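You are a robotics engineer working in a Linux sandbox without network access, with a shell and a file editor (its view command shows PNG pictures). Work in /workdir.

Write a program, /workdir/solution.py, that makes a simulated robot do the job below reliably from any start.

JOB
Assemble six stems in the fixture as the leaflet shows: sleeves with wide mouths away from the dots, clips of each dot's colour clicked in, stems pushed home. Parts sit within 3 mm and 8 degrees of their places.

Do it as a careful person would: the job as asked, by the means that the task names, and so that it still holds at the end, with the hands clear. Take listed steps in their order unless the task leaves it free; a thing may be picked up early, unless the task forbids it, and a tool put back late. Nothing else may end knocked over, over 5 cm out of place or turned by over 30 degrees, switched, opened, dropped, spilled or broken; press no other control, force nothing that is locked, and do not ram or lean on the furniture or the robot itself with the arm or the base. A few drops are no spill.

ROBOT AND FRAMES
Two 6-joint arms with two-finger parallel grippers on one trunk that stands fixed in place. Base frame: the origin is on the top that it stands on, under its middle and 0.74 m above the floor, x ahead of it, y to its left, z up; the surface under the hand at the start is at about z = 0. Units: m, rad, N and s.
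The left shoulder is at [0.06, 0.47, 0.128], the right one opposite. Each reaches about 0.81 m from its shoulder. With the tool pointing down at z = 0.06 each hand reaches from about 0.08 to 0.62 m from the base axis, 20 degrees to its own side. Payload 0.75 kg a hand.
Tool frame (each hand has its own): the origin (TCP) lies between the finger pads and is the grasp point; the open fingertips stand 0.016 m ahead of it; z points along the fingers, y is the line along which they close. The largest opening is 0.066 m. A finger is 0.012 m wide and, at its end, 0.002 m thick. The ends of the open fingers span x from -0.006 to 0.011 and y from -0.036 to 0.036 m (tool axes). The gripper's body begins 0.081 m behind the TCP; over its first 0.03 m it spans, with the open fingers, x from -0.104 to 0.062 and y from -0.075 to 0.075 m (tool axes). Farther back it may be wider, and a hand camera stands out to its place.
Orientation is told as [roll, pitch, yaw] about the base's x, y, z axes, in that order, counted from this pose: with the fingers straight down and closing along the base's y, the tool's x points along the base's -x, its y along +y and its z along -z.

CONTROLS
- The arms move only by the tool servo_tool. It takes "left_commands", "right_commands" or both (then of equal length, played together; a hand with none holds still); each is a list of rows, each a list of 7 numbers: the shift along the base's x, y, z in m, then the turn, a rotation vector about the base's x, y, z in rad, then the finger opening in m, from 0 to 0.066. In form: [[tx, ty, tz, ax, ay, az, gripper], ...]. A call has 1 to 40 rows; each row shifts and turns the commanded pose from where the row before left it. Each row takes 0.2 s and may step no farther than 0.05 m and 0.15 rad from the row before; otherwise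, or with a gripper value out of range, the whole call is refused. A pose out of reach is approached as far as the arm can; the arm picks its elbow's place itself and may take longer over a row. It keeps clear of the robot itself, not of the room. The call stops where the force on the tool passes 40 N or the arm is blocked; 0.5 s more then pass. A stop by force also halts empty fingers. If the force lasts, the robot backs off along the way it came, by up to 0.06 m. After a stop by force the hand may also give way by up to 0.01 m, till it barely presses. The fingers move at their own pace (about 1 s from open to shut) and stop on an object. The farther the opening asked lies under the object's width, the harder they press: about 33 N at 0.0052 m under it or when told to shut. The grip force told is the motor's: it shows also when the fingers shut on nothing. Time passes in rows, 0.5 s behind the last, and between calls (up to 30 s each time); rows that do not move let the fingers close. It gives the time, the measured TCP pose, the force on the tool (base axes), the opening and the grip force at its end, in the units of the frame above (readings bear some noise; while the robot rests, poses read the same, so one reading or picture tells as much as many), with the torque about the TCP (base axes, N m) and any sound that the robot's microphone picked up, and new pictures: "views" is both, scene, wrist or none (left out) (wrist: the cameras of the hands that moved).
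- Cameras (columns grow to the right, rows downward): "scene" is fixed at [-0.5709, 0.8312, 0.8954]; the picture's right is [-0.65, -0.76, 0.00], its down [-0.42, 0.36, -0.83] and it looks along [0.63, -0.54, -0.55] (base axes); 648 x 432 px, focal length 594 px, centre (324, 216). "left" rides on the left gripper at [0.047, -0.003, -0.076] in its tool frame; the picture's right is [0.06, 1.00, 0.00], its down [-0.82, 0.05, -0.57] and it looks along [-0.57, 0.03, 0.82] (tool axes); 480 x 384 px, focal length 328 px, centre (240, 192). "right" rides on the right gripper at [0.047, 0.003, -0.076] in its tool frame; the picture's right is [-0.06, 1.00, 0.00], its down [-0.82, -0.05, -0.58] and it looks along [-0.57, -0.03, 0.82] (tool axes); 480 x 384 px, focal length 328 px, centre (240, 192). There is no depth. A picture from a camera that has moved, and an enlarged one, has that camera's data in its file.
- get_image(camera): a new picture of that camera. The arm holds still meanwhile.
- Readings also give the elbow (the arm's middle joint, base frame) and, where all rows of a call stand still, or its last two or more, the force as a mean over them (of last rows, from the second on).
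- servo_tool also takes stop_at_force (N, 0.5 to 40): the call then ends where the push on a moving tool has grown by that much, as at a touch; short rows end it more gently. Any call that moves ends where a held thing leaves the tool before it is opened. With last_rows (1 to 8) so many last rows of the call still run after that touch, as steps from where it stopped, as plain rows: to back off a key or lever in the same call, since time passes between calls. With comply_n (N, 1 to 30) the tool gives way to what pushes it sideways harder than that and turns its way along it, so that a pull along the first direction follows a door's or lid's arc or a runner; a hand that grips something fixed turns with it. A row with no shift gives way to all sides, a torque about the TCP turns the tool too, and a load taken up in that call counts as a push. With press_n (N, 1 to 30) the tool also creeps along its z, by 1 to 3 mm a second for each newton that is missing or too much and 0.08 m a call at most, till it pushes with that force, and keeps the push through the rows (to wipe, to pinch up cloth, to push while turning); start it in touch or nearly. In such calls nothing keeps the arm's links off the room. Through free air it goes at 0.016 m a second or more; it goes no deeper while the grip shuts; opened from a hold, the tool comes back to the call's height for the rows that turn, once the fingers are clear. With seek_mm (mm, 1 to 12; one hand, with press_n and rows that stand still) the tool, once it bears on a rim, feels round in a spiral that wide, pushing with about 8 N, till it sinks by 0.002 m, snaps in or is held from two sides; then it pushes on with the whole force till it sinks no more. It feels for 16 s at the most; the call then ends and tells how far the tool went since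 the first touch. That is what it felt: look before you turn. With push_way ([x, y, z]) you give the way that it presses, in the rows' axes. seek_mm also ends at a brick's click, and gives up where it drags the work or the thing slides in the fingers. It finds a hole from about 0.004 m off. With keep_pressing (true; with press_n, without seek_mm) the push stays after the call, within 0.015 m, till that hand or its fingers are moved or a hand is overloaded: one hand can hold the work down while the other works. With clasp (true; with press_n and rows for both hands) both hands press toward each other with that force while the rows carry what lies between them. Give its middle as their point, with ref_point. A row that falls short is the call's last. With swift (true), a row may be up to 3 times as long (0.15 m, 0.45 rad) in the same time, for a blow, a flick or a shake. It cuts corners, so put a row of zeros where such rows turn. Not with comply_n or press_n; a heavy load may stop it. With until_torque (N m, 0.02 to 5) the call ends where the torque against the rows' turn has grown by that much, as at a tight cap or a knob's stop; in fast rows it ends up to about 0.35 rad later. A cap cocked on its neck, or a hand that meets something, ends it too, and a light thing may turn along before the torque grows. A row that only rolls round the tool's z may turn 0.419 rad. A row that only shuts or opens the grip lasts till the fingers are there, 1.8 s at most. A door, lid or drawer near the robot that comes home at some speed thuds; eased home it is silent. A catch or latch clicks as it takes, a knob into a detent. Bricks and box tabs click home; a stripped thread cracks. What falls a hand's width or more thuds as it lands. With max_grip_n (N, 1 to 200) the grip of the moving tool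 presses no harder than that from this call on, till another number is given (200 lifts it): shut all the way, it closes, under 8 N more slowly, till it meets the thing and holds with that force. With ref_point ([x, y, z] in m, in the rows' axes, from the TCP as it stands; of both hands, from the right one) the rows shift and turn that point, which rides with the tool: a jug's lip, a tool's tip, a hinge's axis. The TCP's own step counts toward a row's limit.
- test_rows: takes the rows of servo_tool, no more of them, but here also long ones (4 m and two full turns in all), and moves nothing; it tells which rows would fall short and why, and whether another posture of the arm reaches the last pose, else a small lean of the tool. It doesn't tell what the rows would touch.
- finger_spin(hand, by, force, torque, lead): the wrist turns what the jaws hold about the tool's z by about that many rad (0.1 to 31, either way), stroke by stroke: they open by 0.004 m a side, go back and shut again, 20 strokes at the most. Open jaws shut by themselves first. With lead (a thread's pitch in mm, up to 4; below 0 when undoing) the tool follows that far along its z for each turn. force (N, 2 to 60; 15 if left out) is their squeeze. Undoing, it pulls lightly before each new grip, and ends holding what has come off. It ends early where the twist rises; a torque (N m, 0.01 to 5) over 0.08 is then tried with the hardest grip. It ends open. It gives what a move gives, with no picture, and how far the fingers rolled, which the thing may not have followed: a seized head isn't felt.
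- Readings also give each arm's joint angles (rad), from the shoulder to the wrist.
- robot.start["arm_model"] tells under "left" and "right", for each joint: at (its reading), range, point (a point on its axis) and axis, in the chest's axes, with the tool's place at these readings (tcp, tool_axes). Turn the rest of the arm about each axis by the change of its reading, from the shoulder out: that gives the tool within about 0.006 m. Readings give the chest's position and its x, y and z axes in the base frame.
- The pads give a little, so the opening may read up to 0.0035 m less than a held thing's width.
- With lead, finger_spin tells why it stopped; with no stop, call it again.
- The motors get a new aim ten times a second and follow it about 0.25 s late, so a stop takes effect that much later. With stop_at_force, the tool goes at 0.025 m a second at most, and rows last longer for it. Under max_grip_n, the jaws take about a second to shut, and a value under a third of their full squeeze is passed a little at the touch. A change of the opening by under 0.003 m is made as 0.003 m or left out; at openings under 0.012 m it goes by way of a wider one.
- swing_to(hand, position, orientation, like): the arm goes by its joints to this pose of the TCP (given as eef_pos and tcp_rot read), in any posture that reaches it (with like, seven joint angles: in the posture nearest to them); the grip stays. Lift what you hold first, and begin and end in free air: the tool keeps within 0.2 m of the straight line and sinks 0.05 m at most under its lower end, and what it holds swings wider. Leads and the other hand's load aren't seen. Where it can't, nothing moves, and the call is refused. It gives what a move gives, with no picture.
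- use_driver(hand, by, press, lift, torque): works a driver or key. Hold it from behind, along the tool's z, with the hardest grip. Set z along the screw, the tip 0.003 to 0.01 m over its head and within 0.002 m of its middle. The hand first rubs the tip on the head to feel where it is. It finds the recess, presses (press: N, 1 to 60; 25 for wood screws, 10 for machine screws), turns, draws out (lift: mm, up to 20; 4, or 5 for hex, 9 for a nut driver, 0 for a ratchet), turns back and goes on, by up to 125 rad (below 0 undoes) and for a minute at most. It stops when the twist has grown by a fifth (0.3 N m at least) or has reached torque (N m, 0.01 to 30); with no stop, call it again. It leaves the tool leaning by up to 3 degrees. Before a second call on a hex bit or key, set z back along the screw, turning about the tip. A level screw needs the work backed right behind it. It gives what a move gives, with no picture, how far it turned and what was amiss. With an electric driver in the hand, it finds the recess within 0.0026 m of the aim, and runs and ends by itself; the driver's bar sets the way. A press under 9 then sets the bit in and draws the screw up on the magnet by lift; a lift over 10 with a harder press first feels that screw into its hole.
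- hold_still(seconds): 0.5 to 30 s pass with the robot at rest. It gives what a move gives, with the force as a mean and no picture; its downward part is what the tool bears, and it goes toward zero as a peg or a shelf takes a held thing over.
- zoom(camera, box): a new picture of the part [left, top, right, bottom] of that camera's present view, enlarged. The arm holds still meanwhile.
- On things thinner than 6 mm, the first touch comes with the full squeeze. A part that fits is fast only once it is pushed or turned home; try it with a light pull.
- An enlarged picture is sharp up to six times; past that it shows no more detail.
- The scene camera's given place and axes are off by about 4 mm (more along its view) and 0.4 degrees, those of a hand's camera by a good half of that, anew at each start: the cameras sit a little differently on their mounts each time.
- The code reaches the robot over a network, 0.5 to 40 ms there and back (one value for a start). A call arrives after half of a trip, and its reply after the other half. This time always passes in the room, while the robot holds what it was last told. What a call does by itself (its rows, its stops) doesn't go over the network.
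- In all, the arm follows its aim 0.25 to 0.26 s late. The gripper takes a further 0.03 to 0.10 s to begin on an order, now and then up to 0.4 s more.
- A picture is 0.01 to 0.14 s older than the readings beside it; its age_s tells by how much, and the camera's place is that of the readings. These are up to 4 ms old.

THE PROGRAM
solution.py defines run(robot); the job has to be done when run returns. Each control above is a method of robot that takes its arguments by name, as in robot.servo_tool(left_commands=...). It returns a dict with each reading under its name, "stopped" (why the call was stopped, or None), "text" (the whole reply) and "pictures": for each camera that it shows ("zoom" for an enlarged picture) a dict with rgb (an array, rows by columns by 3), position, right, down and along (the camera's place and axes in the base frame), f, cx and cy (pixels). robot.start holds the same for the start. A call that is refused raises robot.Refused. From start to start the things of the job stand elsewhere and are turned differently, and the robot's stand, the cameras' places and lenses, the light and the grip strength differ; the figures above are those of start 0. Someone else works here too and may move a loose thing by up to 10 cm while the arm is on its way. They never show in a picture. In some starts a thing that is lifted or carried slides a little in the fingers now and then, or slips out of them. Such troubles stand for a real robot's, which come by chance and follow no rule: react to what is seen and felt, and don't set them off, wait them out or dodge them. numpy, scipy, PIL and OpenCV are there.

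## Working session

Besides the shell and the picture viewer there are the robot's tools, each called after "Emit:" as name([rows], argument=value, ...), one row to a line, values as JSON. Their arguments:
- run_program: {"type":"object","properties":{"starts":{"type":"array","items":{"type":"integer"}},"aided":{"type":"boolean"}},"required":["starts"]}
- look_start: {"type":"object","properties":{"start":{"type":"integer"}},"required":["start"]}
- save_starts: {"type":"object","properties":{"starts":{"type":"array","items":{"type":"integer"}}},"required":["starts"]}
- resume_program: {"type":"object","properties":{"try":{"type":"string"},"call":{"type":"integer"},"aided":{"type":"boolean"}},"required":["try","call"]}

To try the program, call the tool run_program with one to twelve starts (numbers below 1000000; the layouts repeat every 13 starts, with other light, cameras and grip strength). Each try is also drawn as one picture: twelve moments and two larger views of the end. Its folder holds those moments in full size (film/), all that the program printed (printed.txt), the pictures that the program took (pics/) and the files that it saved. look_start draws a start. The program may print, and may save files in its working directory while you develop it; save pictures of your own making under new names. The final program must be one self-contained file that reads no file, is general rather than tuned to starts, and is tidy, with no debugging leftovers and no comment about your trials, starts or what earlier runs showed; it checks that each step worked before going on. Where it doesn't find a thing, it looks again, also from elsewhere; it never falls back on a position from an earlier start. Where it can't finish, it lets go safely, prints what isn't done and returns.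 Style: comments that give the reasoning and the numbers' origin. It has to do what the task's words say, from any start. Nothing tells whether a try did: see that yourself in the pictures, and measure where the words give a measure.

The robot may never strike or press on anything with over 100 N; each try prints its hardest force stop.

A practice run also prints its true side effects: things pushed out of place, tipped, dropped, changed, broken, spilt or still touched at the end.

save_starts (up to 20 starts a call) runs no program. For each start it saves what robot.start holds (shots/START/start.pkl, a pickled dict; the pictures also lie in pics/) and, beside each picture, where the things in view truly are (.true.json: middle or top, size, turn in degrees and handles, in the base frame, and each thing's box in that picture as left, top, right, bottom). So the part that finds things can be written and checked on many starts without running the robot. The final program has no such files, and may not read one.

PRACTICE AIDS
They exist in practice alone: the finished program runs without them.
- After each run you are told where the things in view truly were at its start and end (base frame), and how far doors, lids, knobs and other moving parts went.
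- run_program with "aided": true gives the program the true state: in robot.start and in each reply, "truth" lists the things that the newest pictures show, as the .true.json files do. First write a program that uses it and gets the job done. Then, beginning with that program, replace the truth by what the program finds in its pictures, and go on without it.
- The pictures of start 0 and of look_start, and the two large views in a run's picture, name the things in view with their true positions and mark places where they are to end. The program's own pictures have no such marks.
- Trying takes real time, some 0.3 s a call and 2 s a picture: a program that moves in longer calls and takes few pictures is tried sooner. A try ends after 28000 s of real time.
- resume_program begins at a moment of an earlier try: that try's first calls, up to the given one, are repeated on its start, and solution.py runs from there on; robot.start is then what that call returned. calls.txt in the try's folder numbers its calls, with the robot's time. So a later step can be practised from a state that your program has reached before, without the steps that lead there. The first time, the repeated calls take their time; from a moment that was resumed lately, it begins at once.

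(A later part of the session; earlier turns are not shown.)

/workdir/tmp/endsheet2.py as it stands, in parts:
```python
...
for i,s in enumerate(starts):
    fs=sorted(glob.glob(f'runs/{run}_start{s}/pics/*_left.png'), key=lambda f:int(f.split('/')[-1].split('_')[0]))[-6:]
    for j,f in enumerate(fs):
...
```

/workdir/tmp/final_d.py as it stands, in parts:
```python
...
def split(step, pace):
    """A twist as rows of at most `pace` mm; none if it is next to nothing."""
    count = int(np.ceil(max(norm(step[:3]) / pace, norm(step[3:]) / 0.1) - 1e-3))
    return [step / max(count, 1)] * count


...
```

View /workdir/tmp/s1.png

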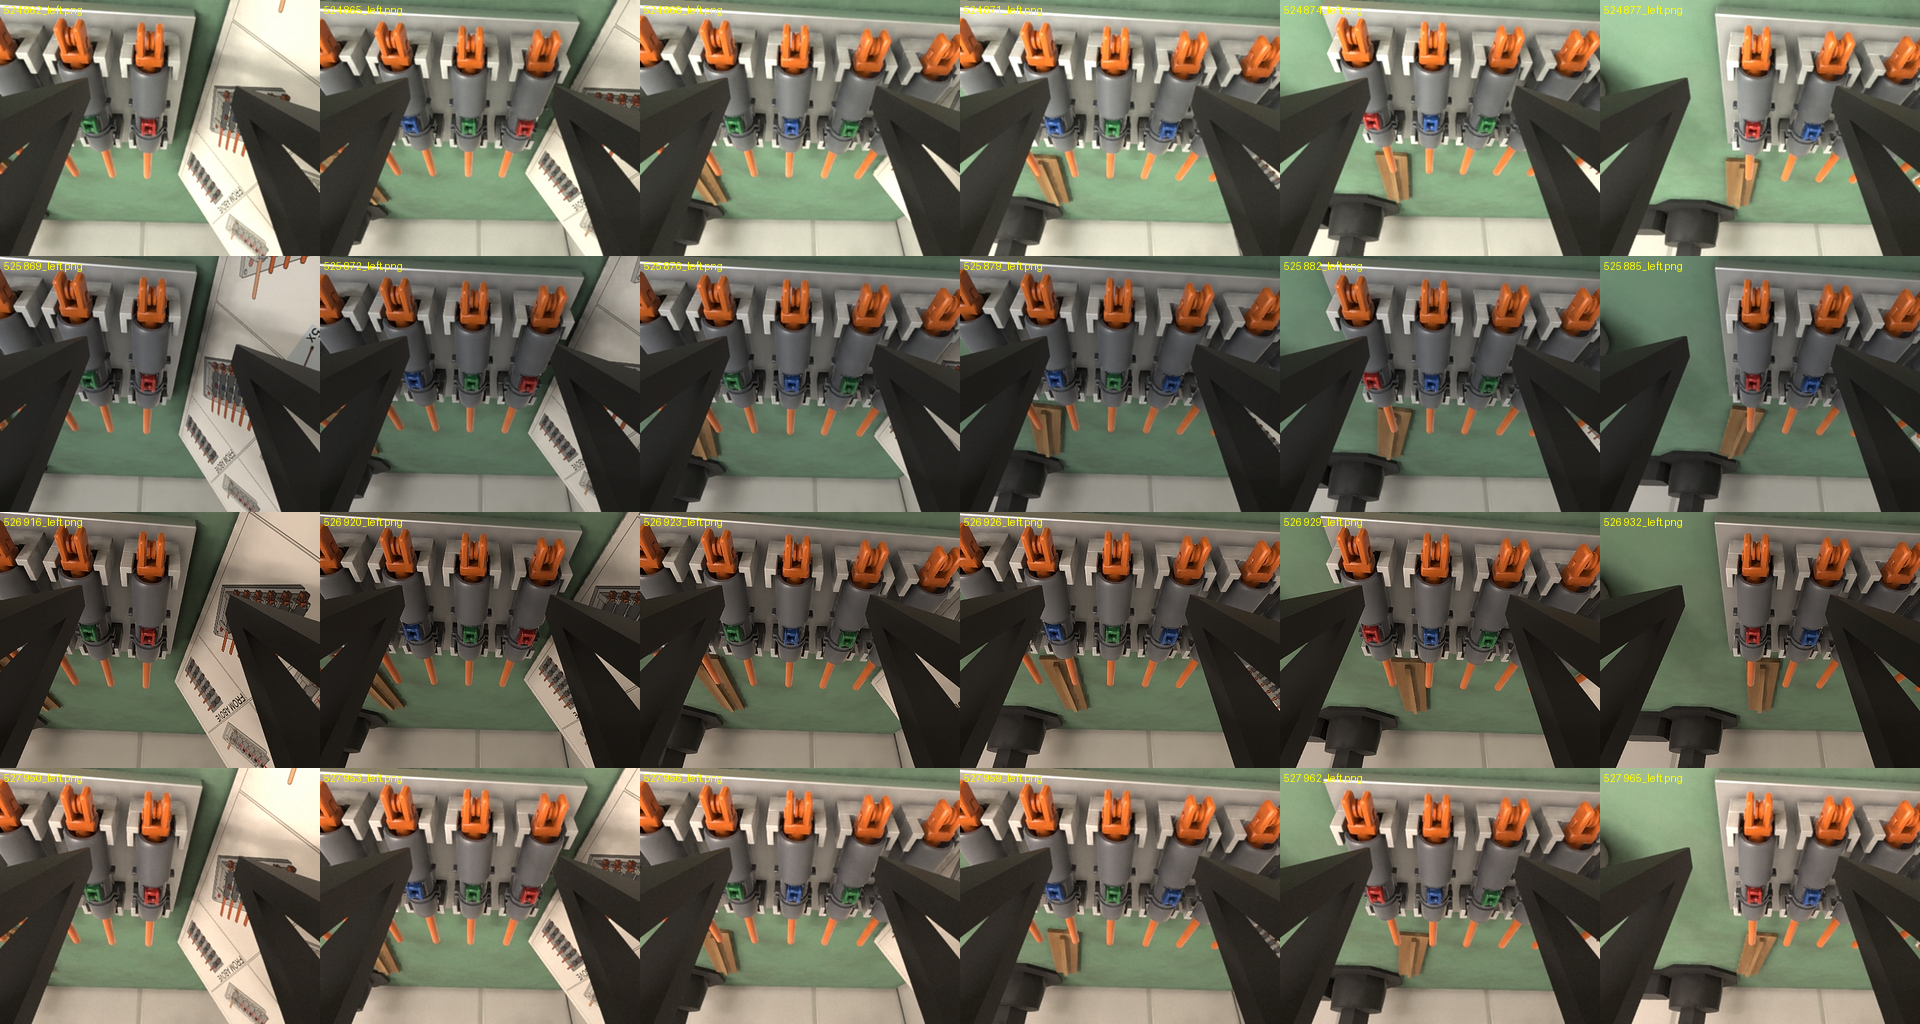

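View /workdir/tmp/s2.png

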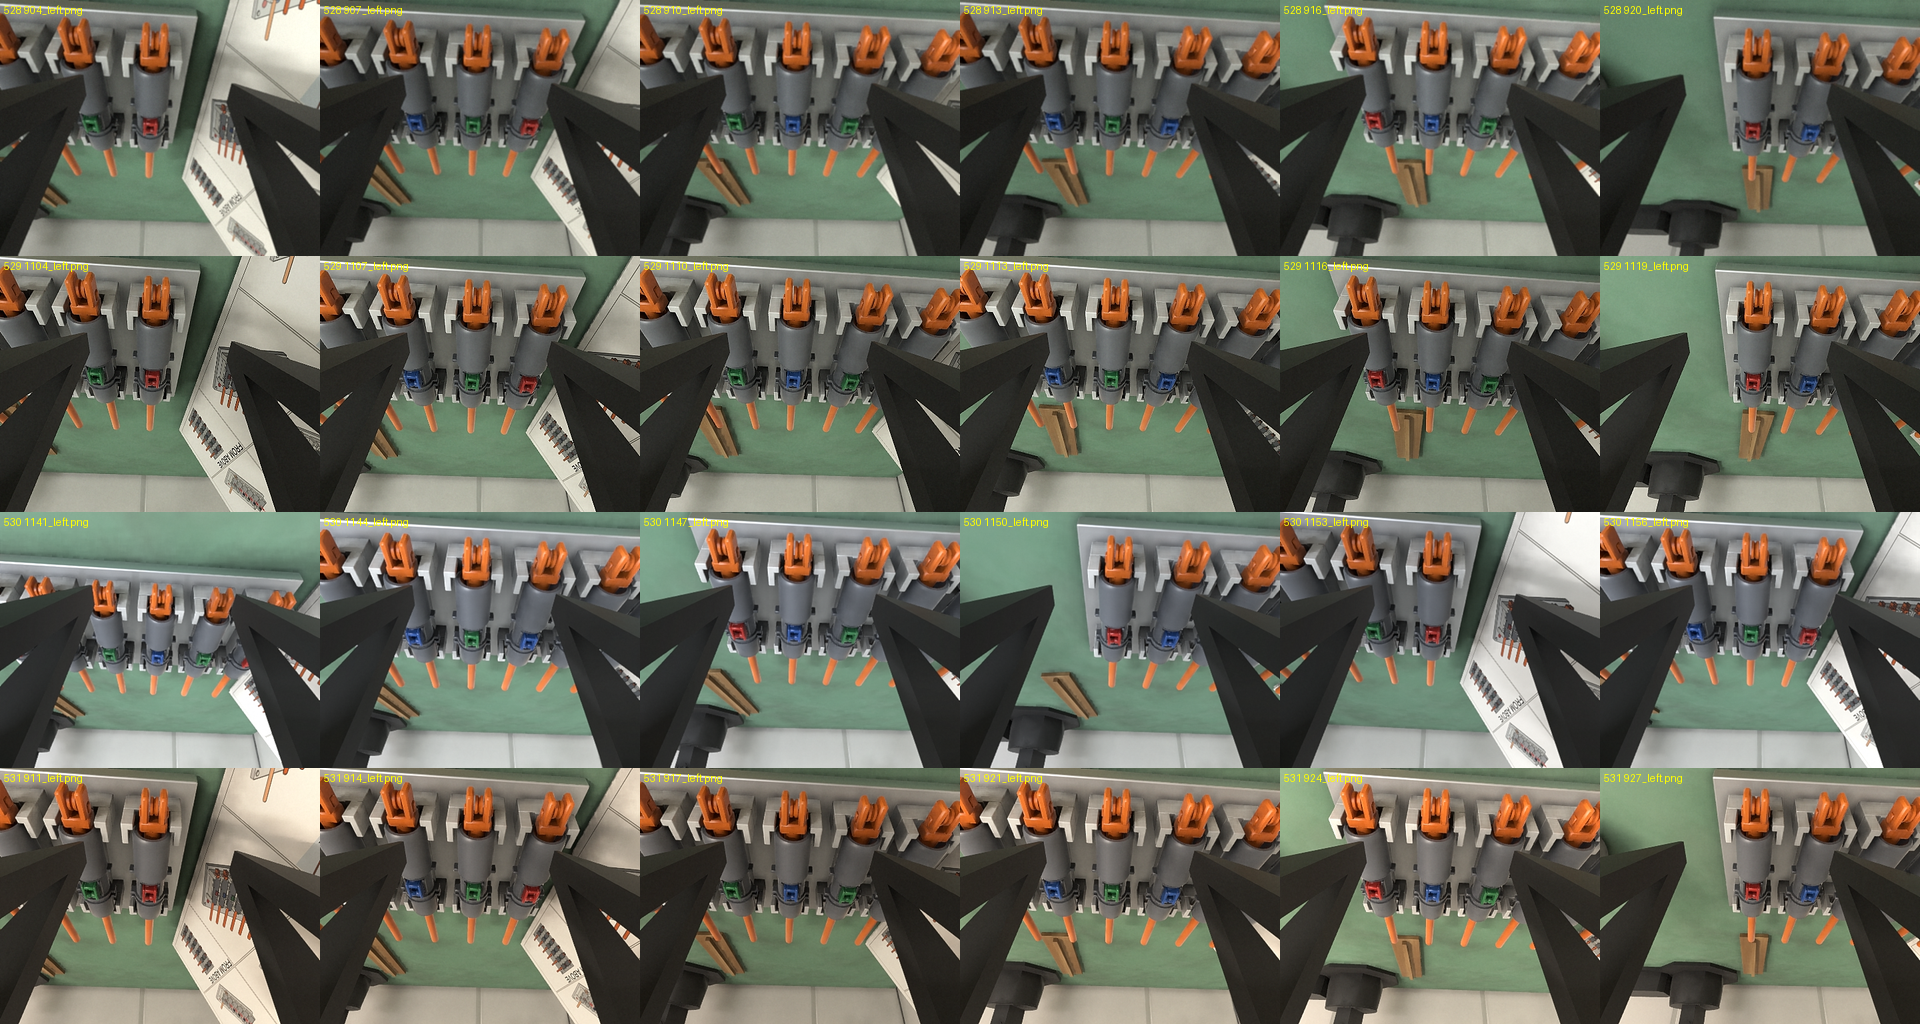

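View /workdir/tmp/s3.png

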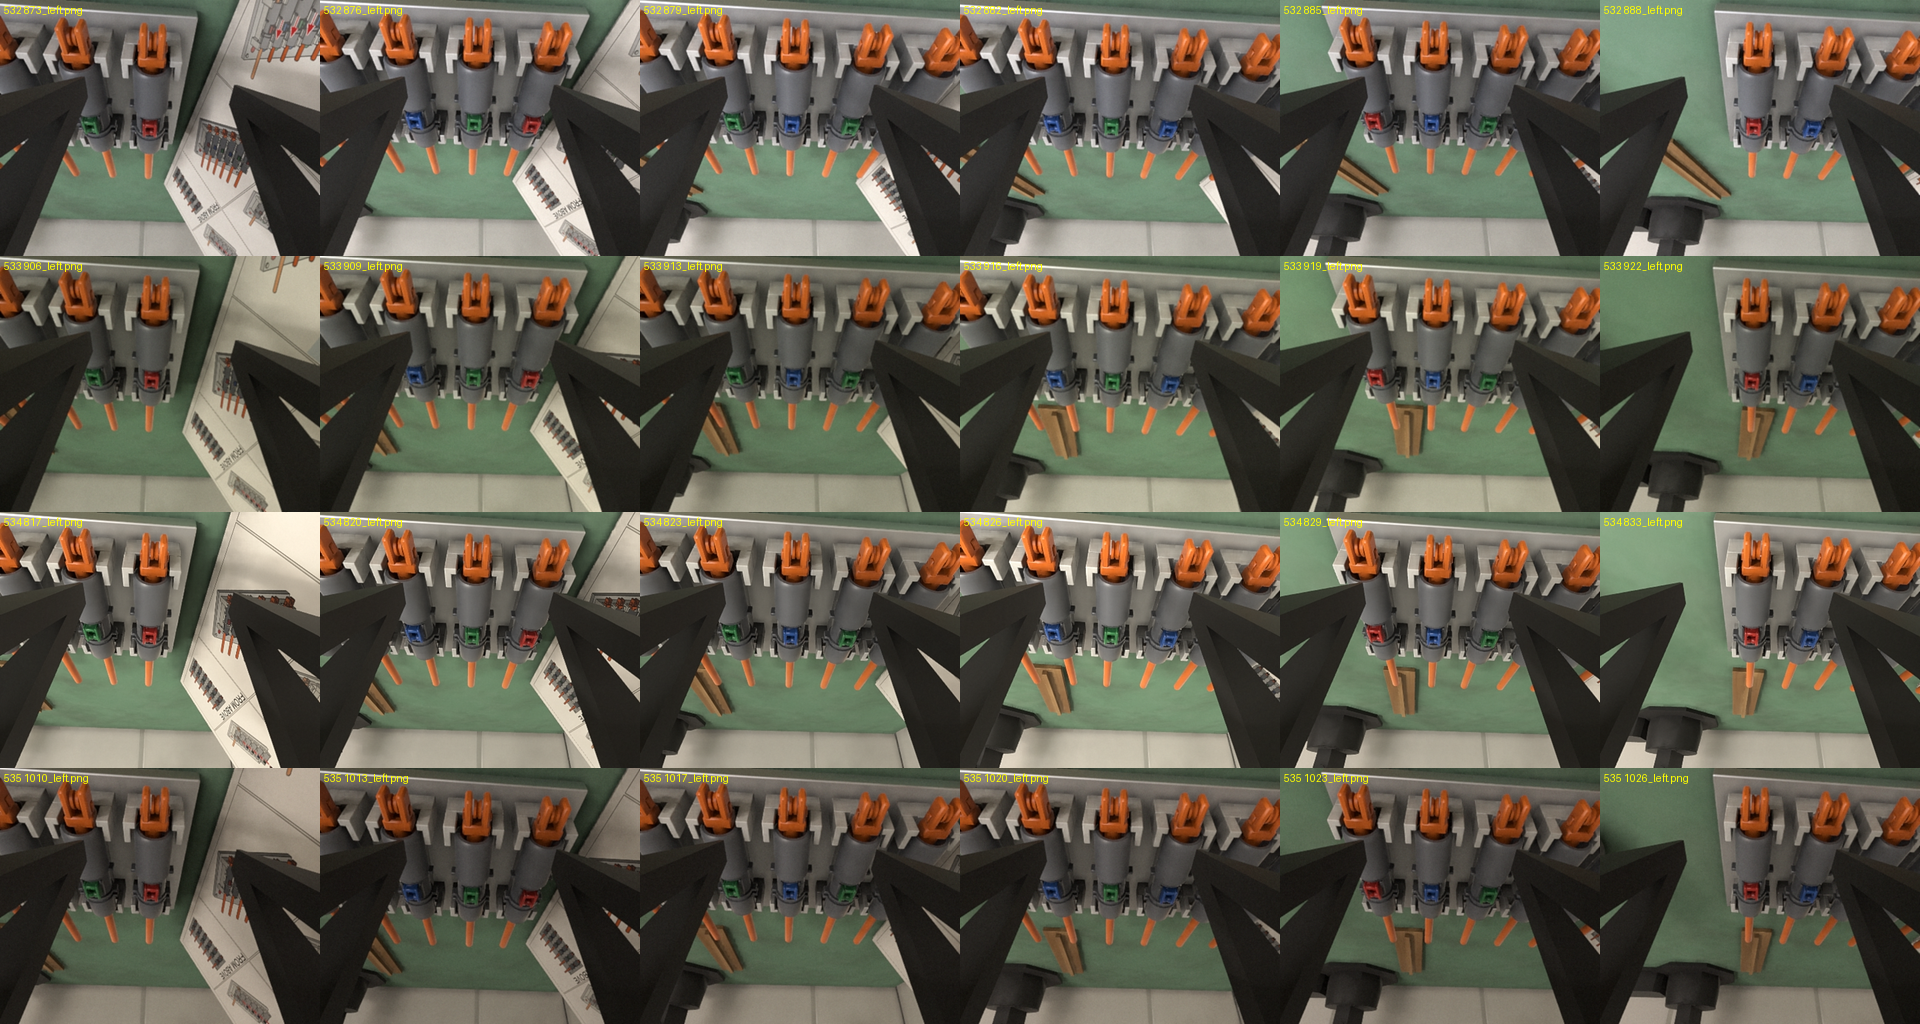

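```bash
cd /workdir; grep -v "servo_tool$\|get_image$" runs/098_start530/calls.txt | head -20; ls runs/098_start530/pics/*.png | awk -F/ '{print $NF}' | sort -n | tr '\n' ' ' | cut -c1-100; echo; ls runs/098_start530/pics/*.png | awk -F/ '{print $NF}' | sort -n | sed 's/_left.png/L/;s/_right.png/R/' | tail -130 | tr '\n' ' '; cat runs/098_start530/printed.txt; grep -n "def go" -A62 dev/p4_arm.py
```

```text
19 41.5 s zoom
20 42.0 s zoom
21 42.7 s zoom
22 43.3 s zoom
23 43.9 s zoom
30 74.3 s zoom
31 74.6 s zoom
32 76.6 s zoom
33 78.3 s zoom
37 87.2 s zoom
38 87.7 s zoom
39 88.5 s zoom
40 88.9 s zoom
98 224.5 s zoom
100 226.3 s zoom
351 612.7 s zoom
353 614.5 s zoom
383 651.7 s zoom
385 653.5 s zoom
403 683.5 s zoom
000_left.png 000_right.png 000_scene.png 003_right.png 004_left.png 007_right.png 010_right.png 012_

309R 311R 313R 322R 338R 341R 343R 353R 364R 368R 370R 379R 390R 393_zoom.png 395_zoom.png 403R 406R 414R 426_zoom.png 428_zoom.png 447_zoom.png 449_zoom.png 458R 461R 470R 479R 481R 483R 485R 487R 489R 491R 495L 497L 499L 501L 503L 505L 507L 509L 511L 513L 515L 519L 521L 523L 524_zoom.png 527_zoom.png 529_zoom.png 548_zoom.png 550_zoom.png 558R 561R 571R 582R 583_zoom.png 586_zoom.png 588_zoom.png 606_zoom.png 608_zoom.png 616R 620R 628R 639_zoom.png 641_zoom.png 658_zoom.png 660_zoom.png 669R 672R 683R 694L 696L 711L 715L 742L 745L 747L 760L 764L 792L 794L 796L 809L 813L 815L 817L 819L 821L 823L 825L 849L 851L 853L 866L 870L 898L 900L 902L 915L 919L 947L 949L 951L 965L 969L 971L 999L 1001L 1004L 1007L 1011R 1013R 1015R 1038R 1040R 1042R 1054R 1068R 1080L 1092L 1095R 1115L 1118R 1138L 1141L 1144L 1147L 1150L 1153L 1156L Bay 6: the sleeve does not sit in its cradle.
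Bay 6: the sleeve does not sit in its cradle.
Bay 4: the stem has slipped out.
Bay 4: the left arm was stopped.
Bay 4: the sleeve does not sit in its cradle.
Bay 4: the stem is not home.
All six stems are assembled.
293:    def go(self, hand, pace=45.0, touching=False):
294-        """Move by the difference between where the hand is and this pose. A joint that turns
295-        back first gets its dead band on top, or the hand would swerve by several mm. In free
296-        air, what is then still missing is put down to gravity; in touch it is strain, which
297-        the next move takes off again."""
298-        before, self.origin = self.q, self.hand
299-        q = self.joints_for(hand, before if norm(gap(self.hand, hand)[3:]) < 0.5 else None)
300-        if q is None:
301-            raise Mishap(f"the {self.side} arm can't reach")
302-        steps = self._steps(before, q, pace)
303-        first, last = self._chain(before)[1], self._chain(q)[1]
304-        going, ending = (np.linalg.solve(J, step) * len(steps) for J, step in ((first, steps[0]), (last, steps[-1])))
305-        slack = dead_bands(last)
306-        early = np.where(np.abs(going) > 0.002, np.sign(going) * slack, np.clip(self.lead, -slack, slack))
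307-        late = np.where(np.abs(ending) > 0.02, np.sign(ending) * slack, early)
308-        # The arm trails its rows and a picture may be 0.14 s old, so still rows let it come to rest.
309-        still = np.zeros((1 + (pace > 20), 6))
310-        self._send([*split(first @ (early - self.lead), 25), *steps, *split(last @ (late - early), 25), *still])
311-        self.lead = q + late - self.q
312-        if self.balked or not (touching or self.resting):
313-            self.lead = np.where(np.abs(self.q - before) > 0.005, late, np.clip(self.lead, -slack, slack))
314-        if norm(gap(self.hand, hand)[:3]) > (5 if self.balked and pace < 20 else 30):
315-            raise Mishap(f"the {self.side} arm did not get there")
316-
317-    def relax(self):
318-        """Take off all strain, lest the hand spring aside when the fingers open."""
319-        self._send(split(self._chain(self.q)[1] @ -self.lead, 25))
320-
321-    def sink(self, hand, pace=4.0, touching=False):
322-        """A short, nearly vertical move. The wrist takes out the level error by tilting the hand
323-        a fraction of a degree, so that the big joints with their wide dead bands need not turn back."""
324-        now, upright = apply(self.hand, self.wrist), apply(hand, self.wrist)
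325-        tilt = np.cross(upright - hand[:3, 3], (now - upright) * (1, 1, 0)) / norm(self.wrist) ** 2
326-        self.go(nudge(hand, np.r_[0, 0, 0, tilt * min(1, 1.2 * DEG / (norm(tilt) + 1e-9))]), pace, touching)
327-
328-    def settle(self, hand, within, tries=4):
329-        """Soft joints with friction stop a millimetre or so off, so go again until the hand is
330-        close enough. `within` holds the tolerances across the table and in height. False if
331-        it comes to rest on something instead."""
332-        for _ in range(tries):
333-            error = gap(self.hand, hand)
334-            if self.resting or (norm(error[:2]) < within[0] and abs(error[2]) < within[1]):
335-                break
336-            # A height that is good enough is left alone.
337-            self.sink(shift(z=-error[2] * (abs(error[2]) < within[1])) @ hand, 8)
338-        free = not self.resting
339-        if not free:
340-            self.relax()
341-        return free
342-
343-    def feel(self, way, distance, step=3.0):
344-        """Advance in steps until the hand touches, and take the last push back. Friction alone
345-        makes for up to 3 mm of lag or 4 N, but only a touch makes for both, once a first step
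346-        has taken up the joints' dead bands."""
347-        self.go(shift(*way * 2) @ self.hand, 8)
348-        start, force, ordered = self.hand[:3, 3], self.force, 0.0
349-        while ordered < distance:
350-            self._send([np.r_[self.base[:3, :3].T @ way * step, 0, 0, 0]])
351-            ordered += step
352-            lag = ordered - (self.hand[:3, 3] - start) @ way
353-            if lag + (force - self.force) @ way / 2 > 5:
354-                return self._send([np.r_[self.base[:3, :3].T @ way * -lag, 0, 0, 0]])
355-
```

```bash
cd /workdir; python - <<'E'
import cv2,numpy as np,glob
ns='792 794 796 809 813 815 817 819 821 823 825 849 851 853 866 870'.split()
T=[]
for n in ns:
    im=cv2.imread(f'runs/098_start530/pics/{n}_left.png'); im=cv2.resize(im,(400,320),interpolation=cv2.INTER_AREA); cv2.putText(im,n,(5,20),0,.6,(0,255,255),2); T.append(im)
cv2.imwrite('tmp/a.png',np.vstack([np.hstack(T[i:i+4]) for i in range(0,16,4)]))
ns='965 969 971 999 1001 1004 1007 1011 1013 1015 1038 1040 1042 1054 1068 1080 1092 1095 1115 1118'.split()
T=[]
for n in ns:
    im=cv2.imread(glob.glob(f'runs/098_start530/pics/{n}_*.png')[0]); im=cv2.resize(im,(400,320),interpolation=cv2.INTER_AREA); cv2.putText(im,n,(5,20),0,.6,(0,255,255),2); T.append(im)
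cv2.imwrite('tmp/b.png',np.vstack([np.hstack(T[i:i+5]) for i in range(0,20,5)]))
E
```

```text
(no output)
```

View /workdir/tmp/a.png

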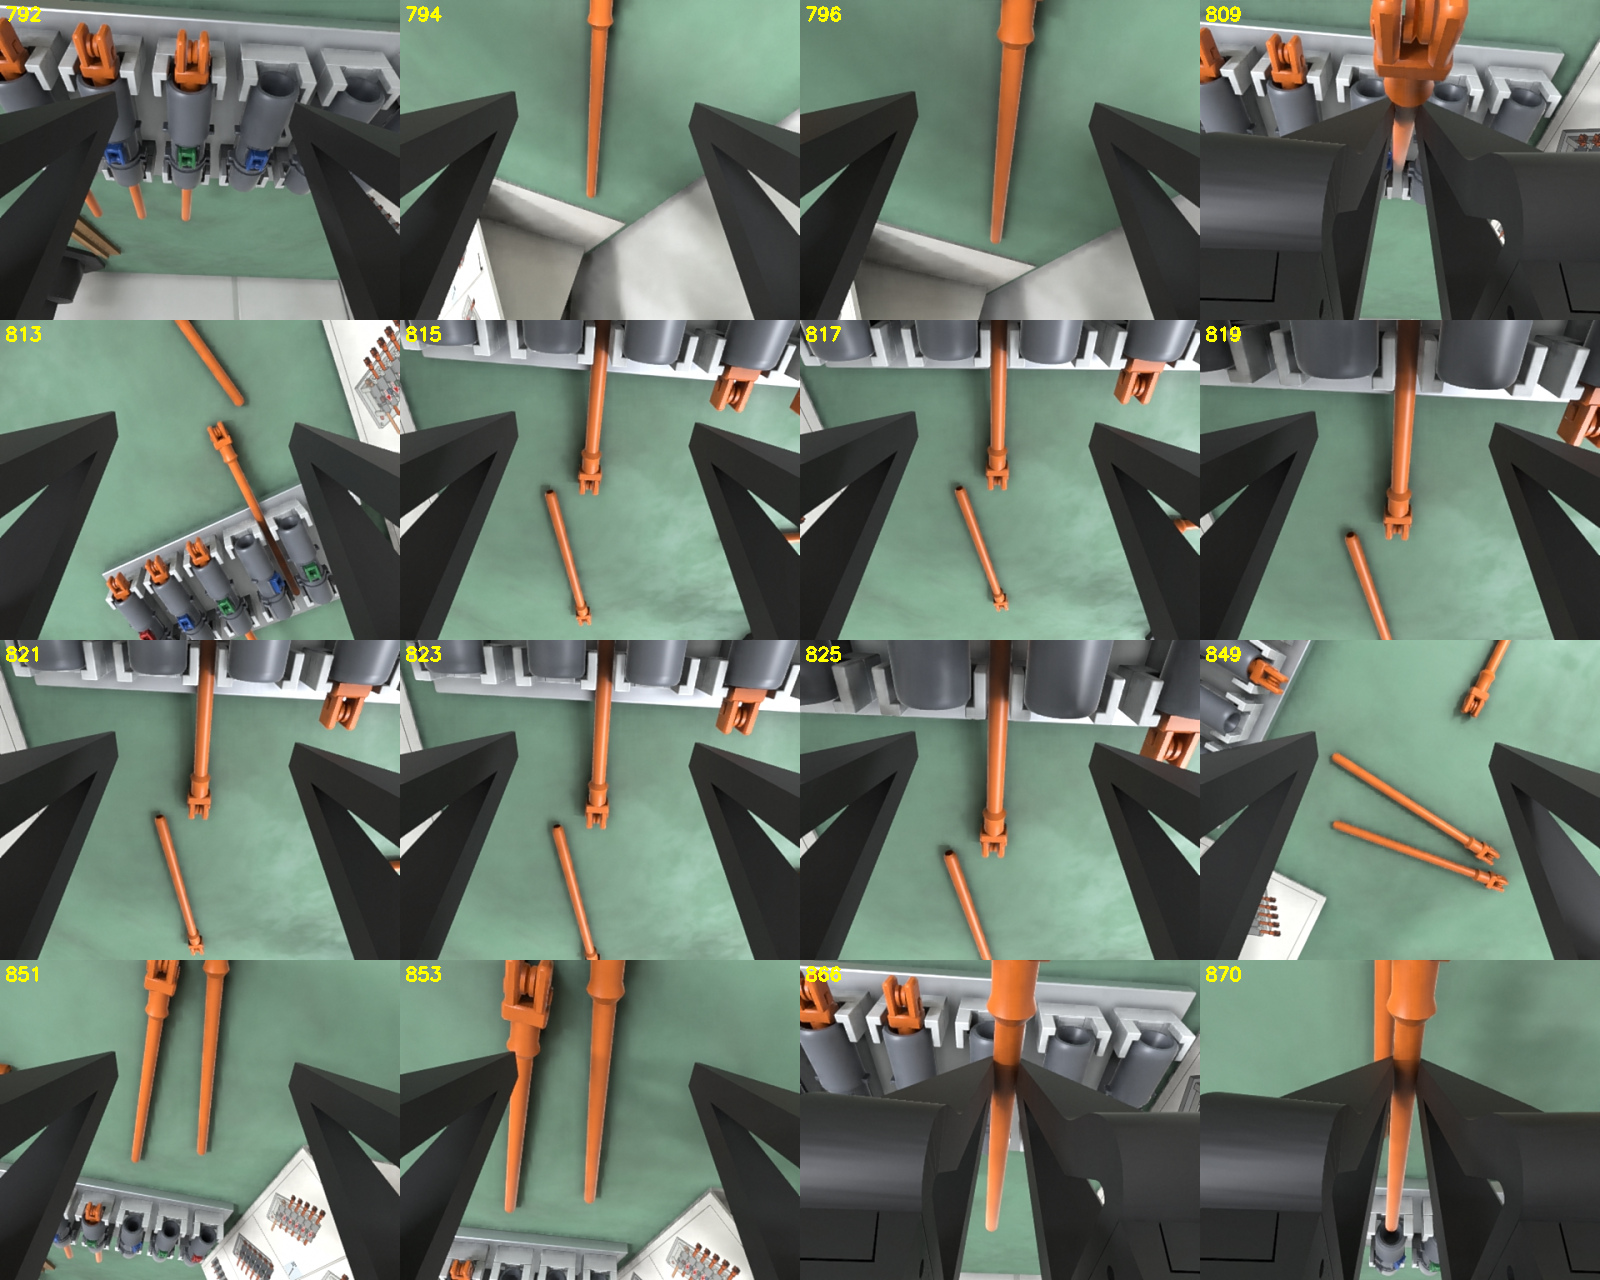

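View /workdir/tmp/b.png

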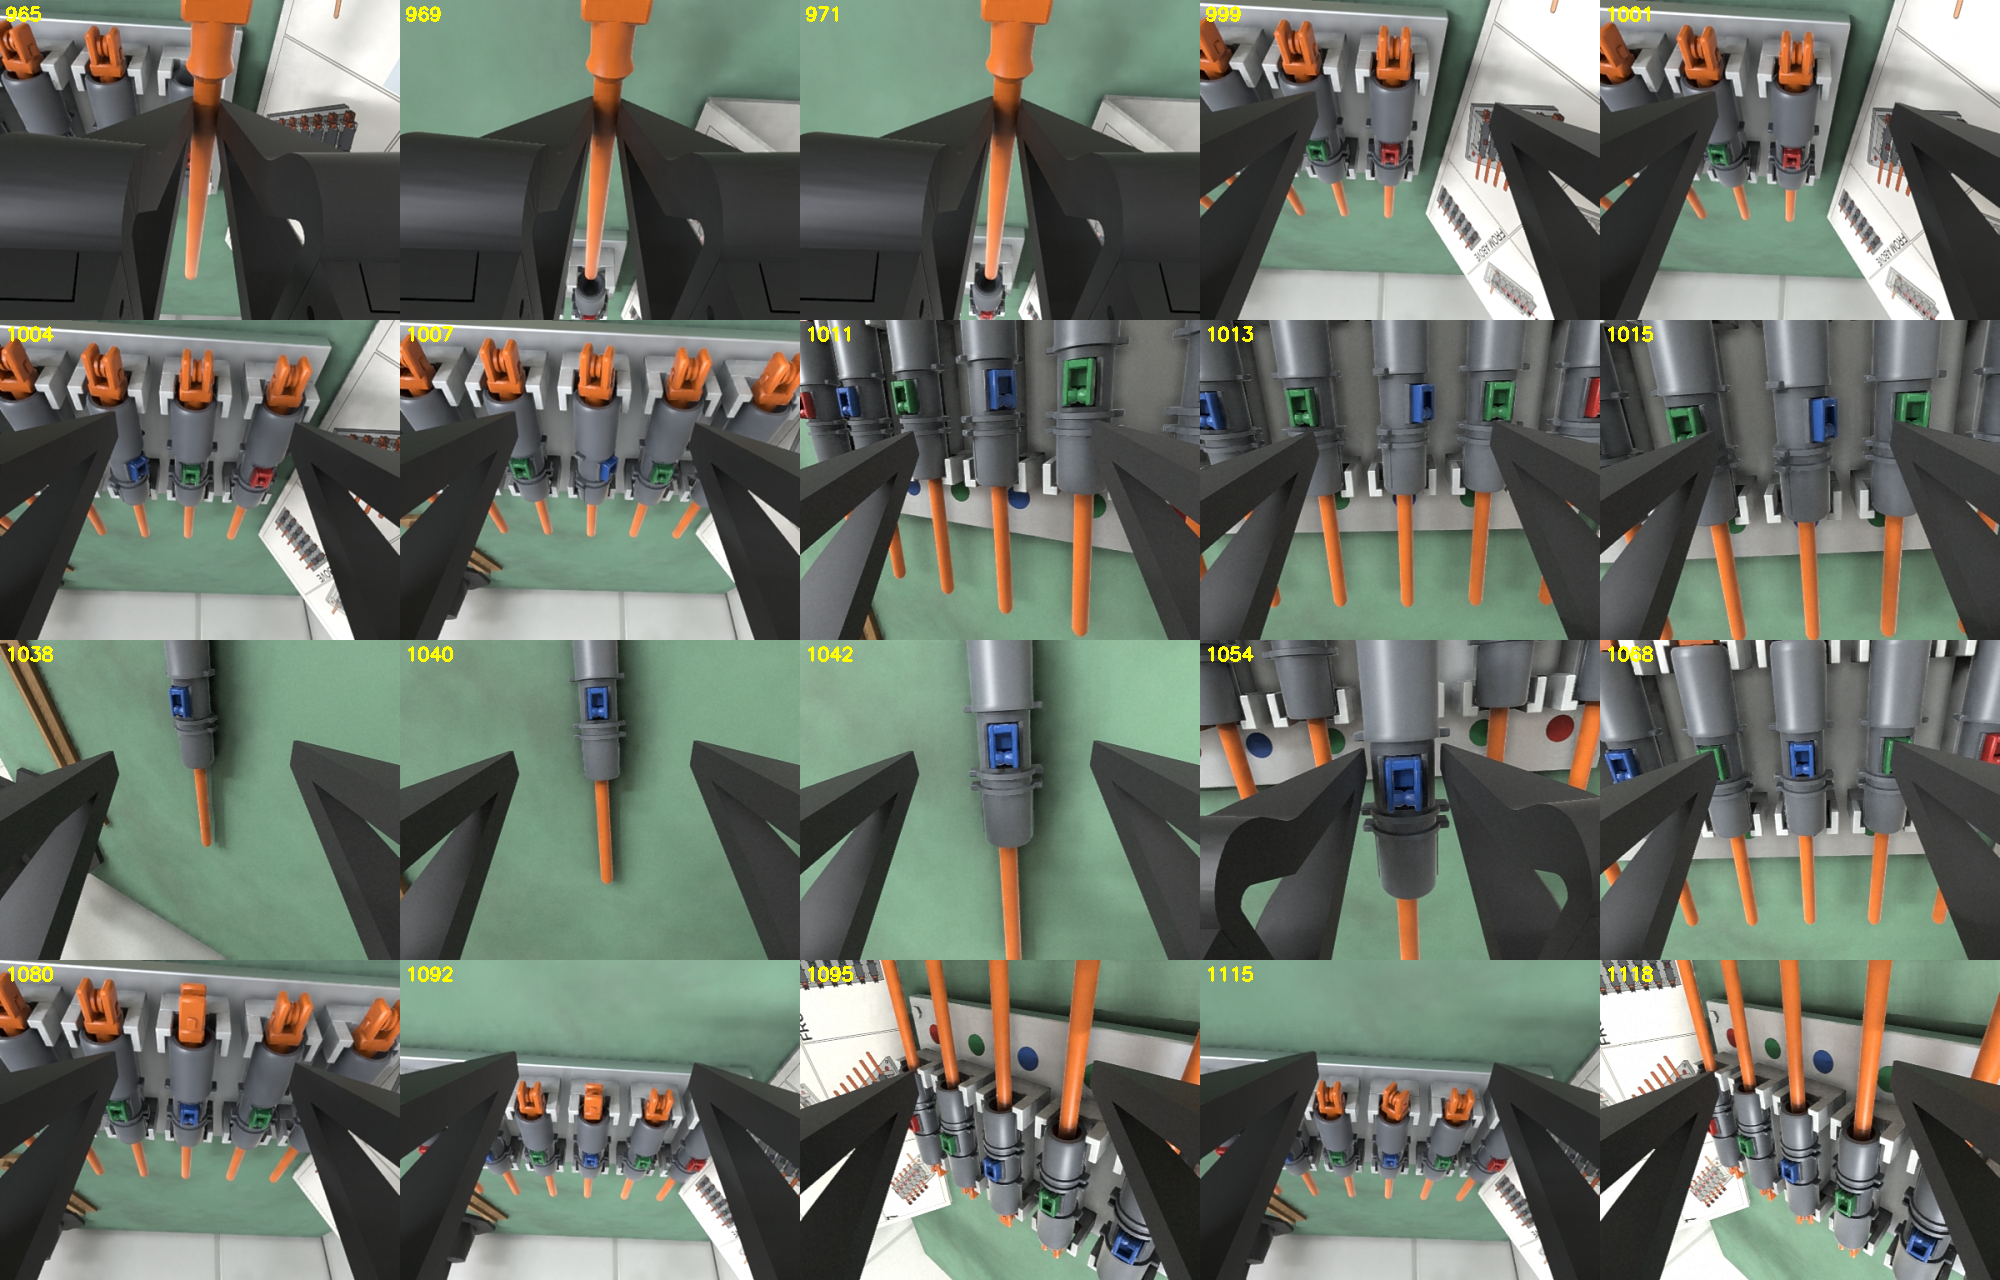

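```bash
cd /workdir; cmp solution.py tmp/final_d.py && echo same; grep -n -i "trial\|debug\|todo\|truth\|open(\|pickle\|earlier run\|start [0-9]" solution.py; grep -n "print(" solution.py; sed -n 1,40p solution.py
```

```text
same
2199:                print(f"Bay {bay.number + 1}: {mishap}.")
2230:            print(f"Giving up: {error}.")
2233:        print(f"Not done: {', '.join(missing)}." if missing else "All six stems are assembled.")
"""Assembles six stems in their fixture: a sleeve into each cradle, a clip of the dot's colour
into the sleeve's pocket, and a stem through both.

The arms are soft, and their readings are off by more than the parts' play, so the hand cameras
guide all of it. Edge models of the things are matched to the pictures, and a Kalman filter turns
each match into a better idea of where the hand is. Every step is checked, by sight, by the width
of the grip or by ear, and is done again if it has failed."""

from collections import namedtuple
from contextlib import suppress
from copy import copy
from itertools import product

import cv2
import numpy as np
from scipy.linalg import block_diag
from scipy.spatial.transform import Rotation

# ----------------------------------------------------------------------------- poses
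# Lengths are in mm throughout; only the calls to the robot use metres. A pose is a
# 4 x 4 matrix, a twist is [shift in mm, rotation vector in rad].

DEG = np.pi / 180
DOWN = np.diag([-1.0, 1.0, -1.0])       # the tool's axes at roll = pitch = yaw = 0


def pose(R=None, p=(0, 0, 0)):
    T = np.eye(4)
    T[:3, 3] = p
    if R is not None:
        T[:3, :3] = R
    return T


def shift(x=0.0, y=0.0, z=0.0):
    return pose(None, (x, y, z))


def turn(x=0.0, y=0.0, z=0.0):
    return pose(cv2.Rodrigues(np.array([x, y, z], float))[0])
```

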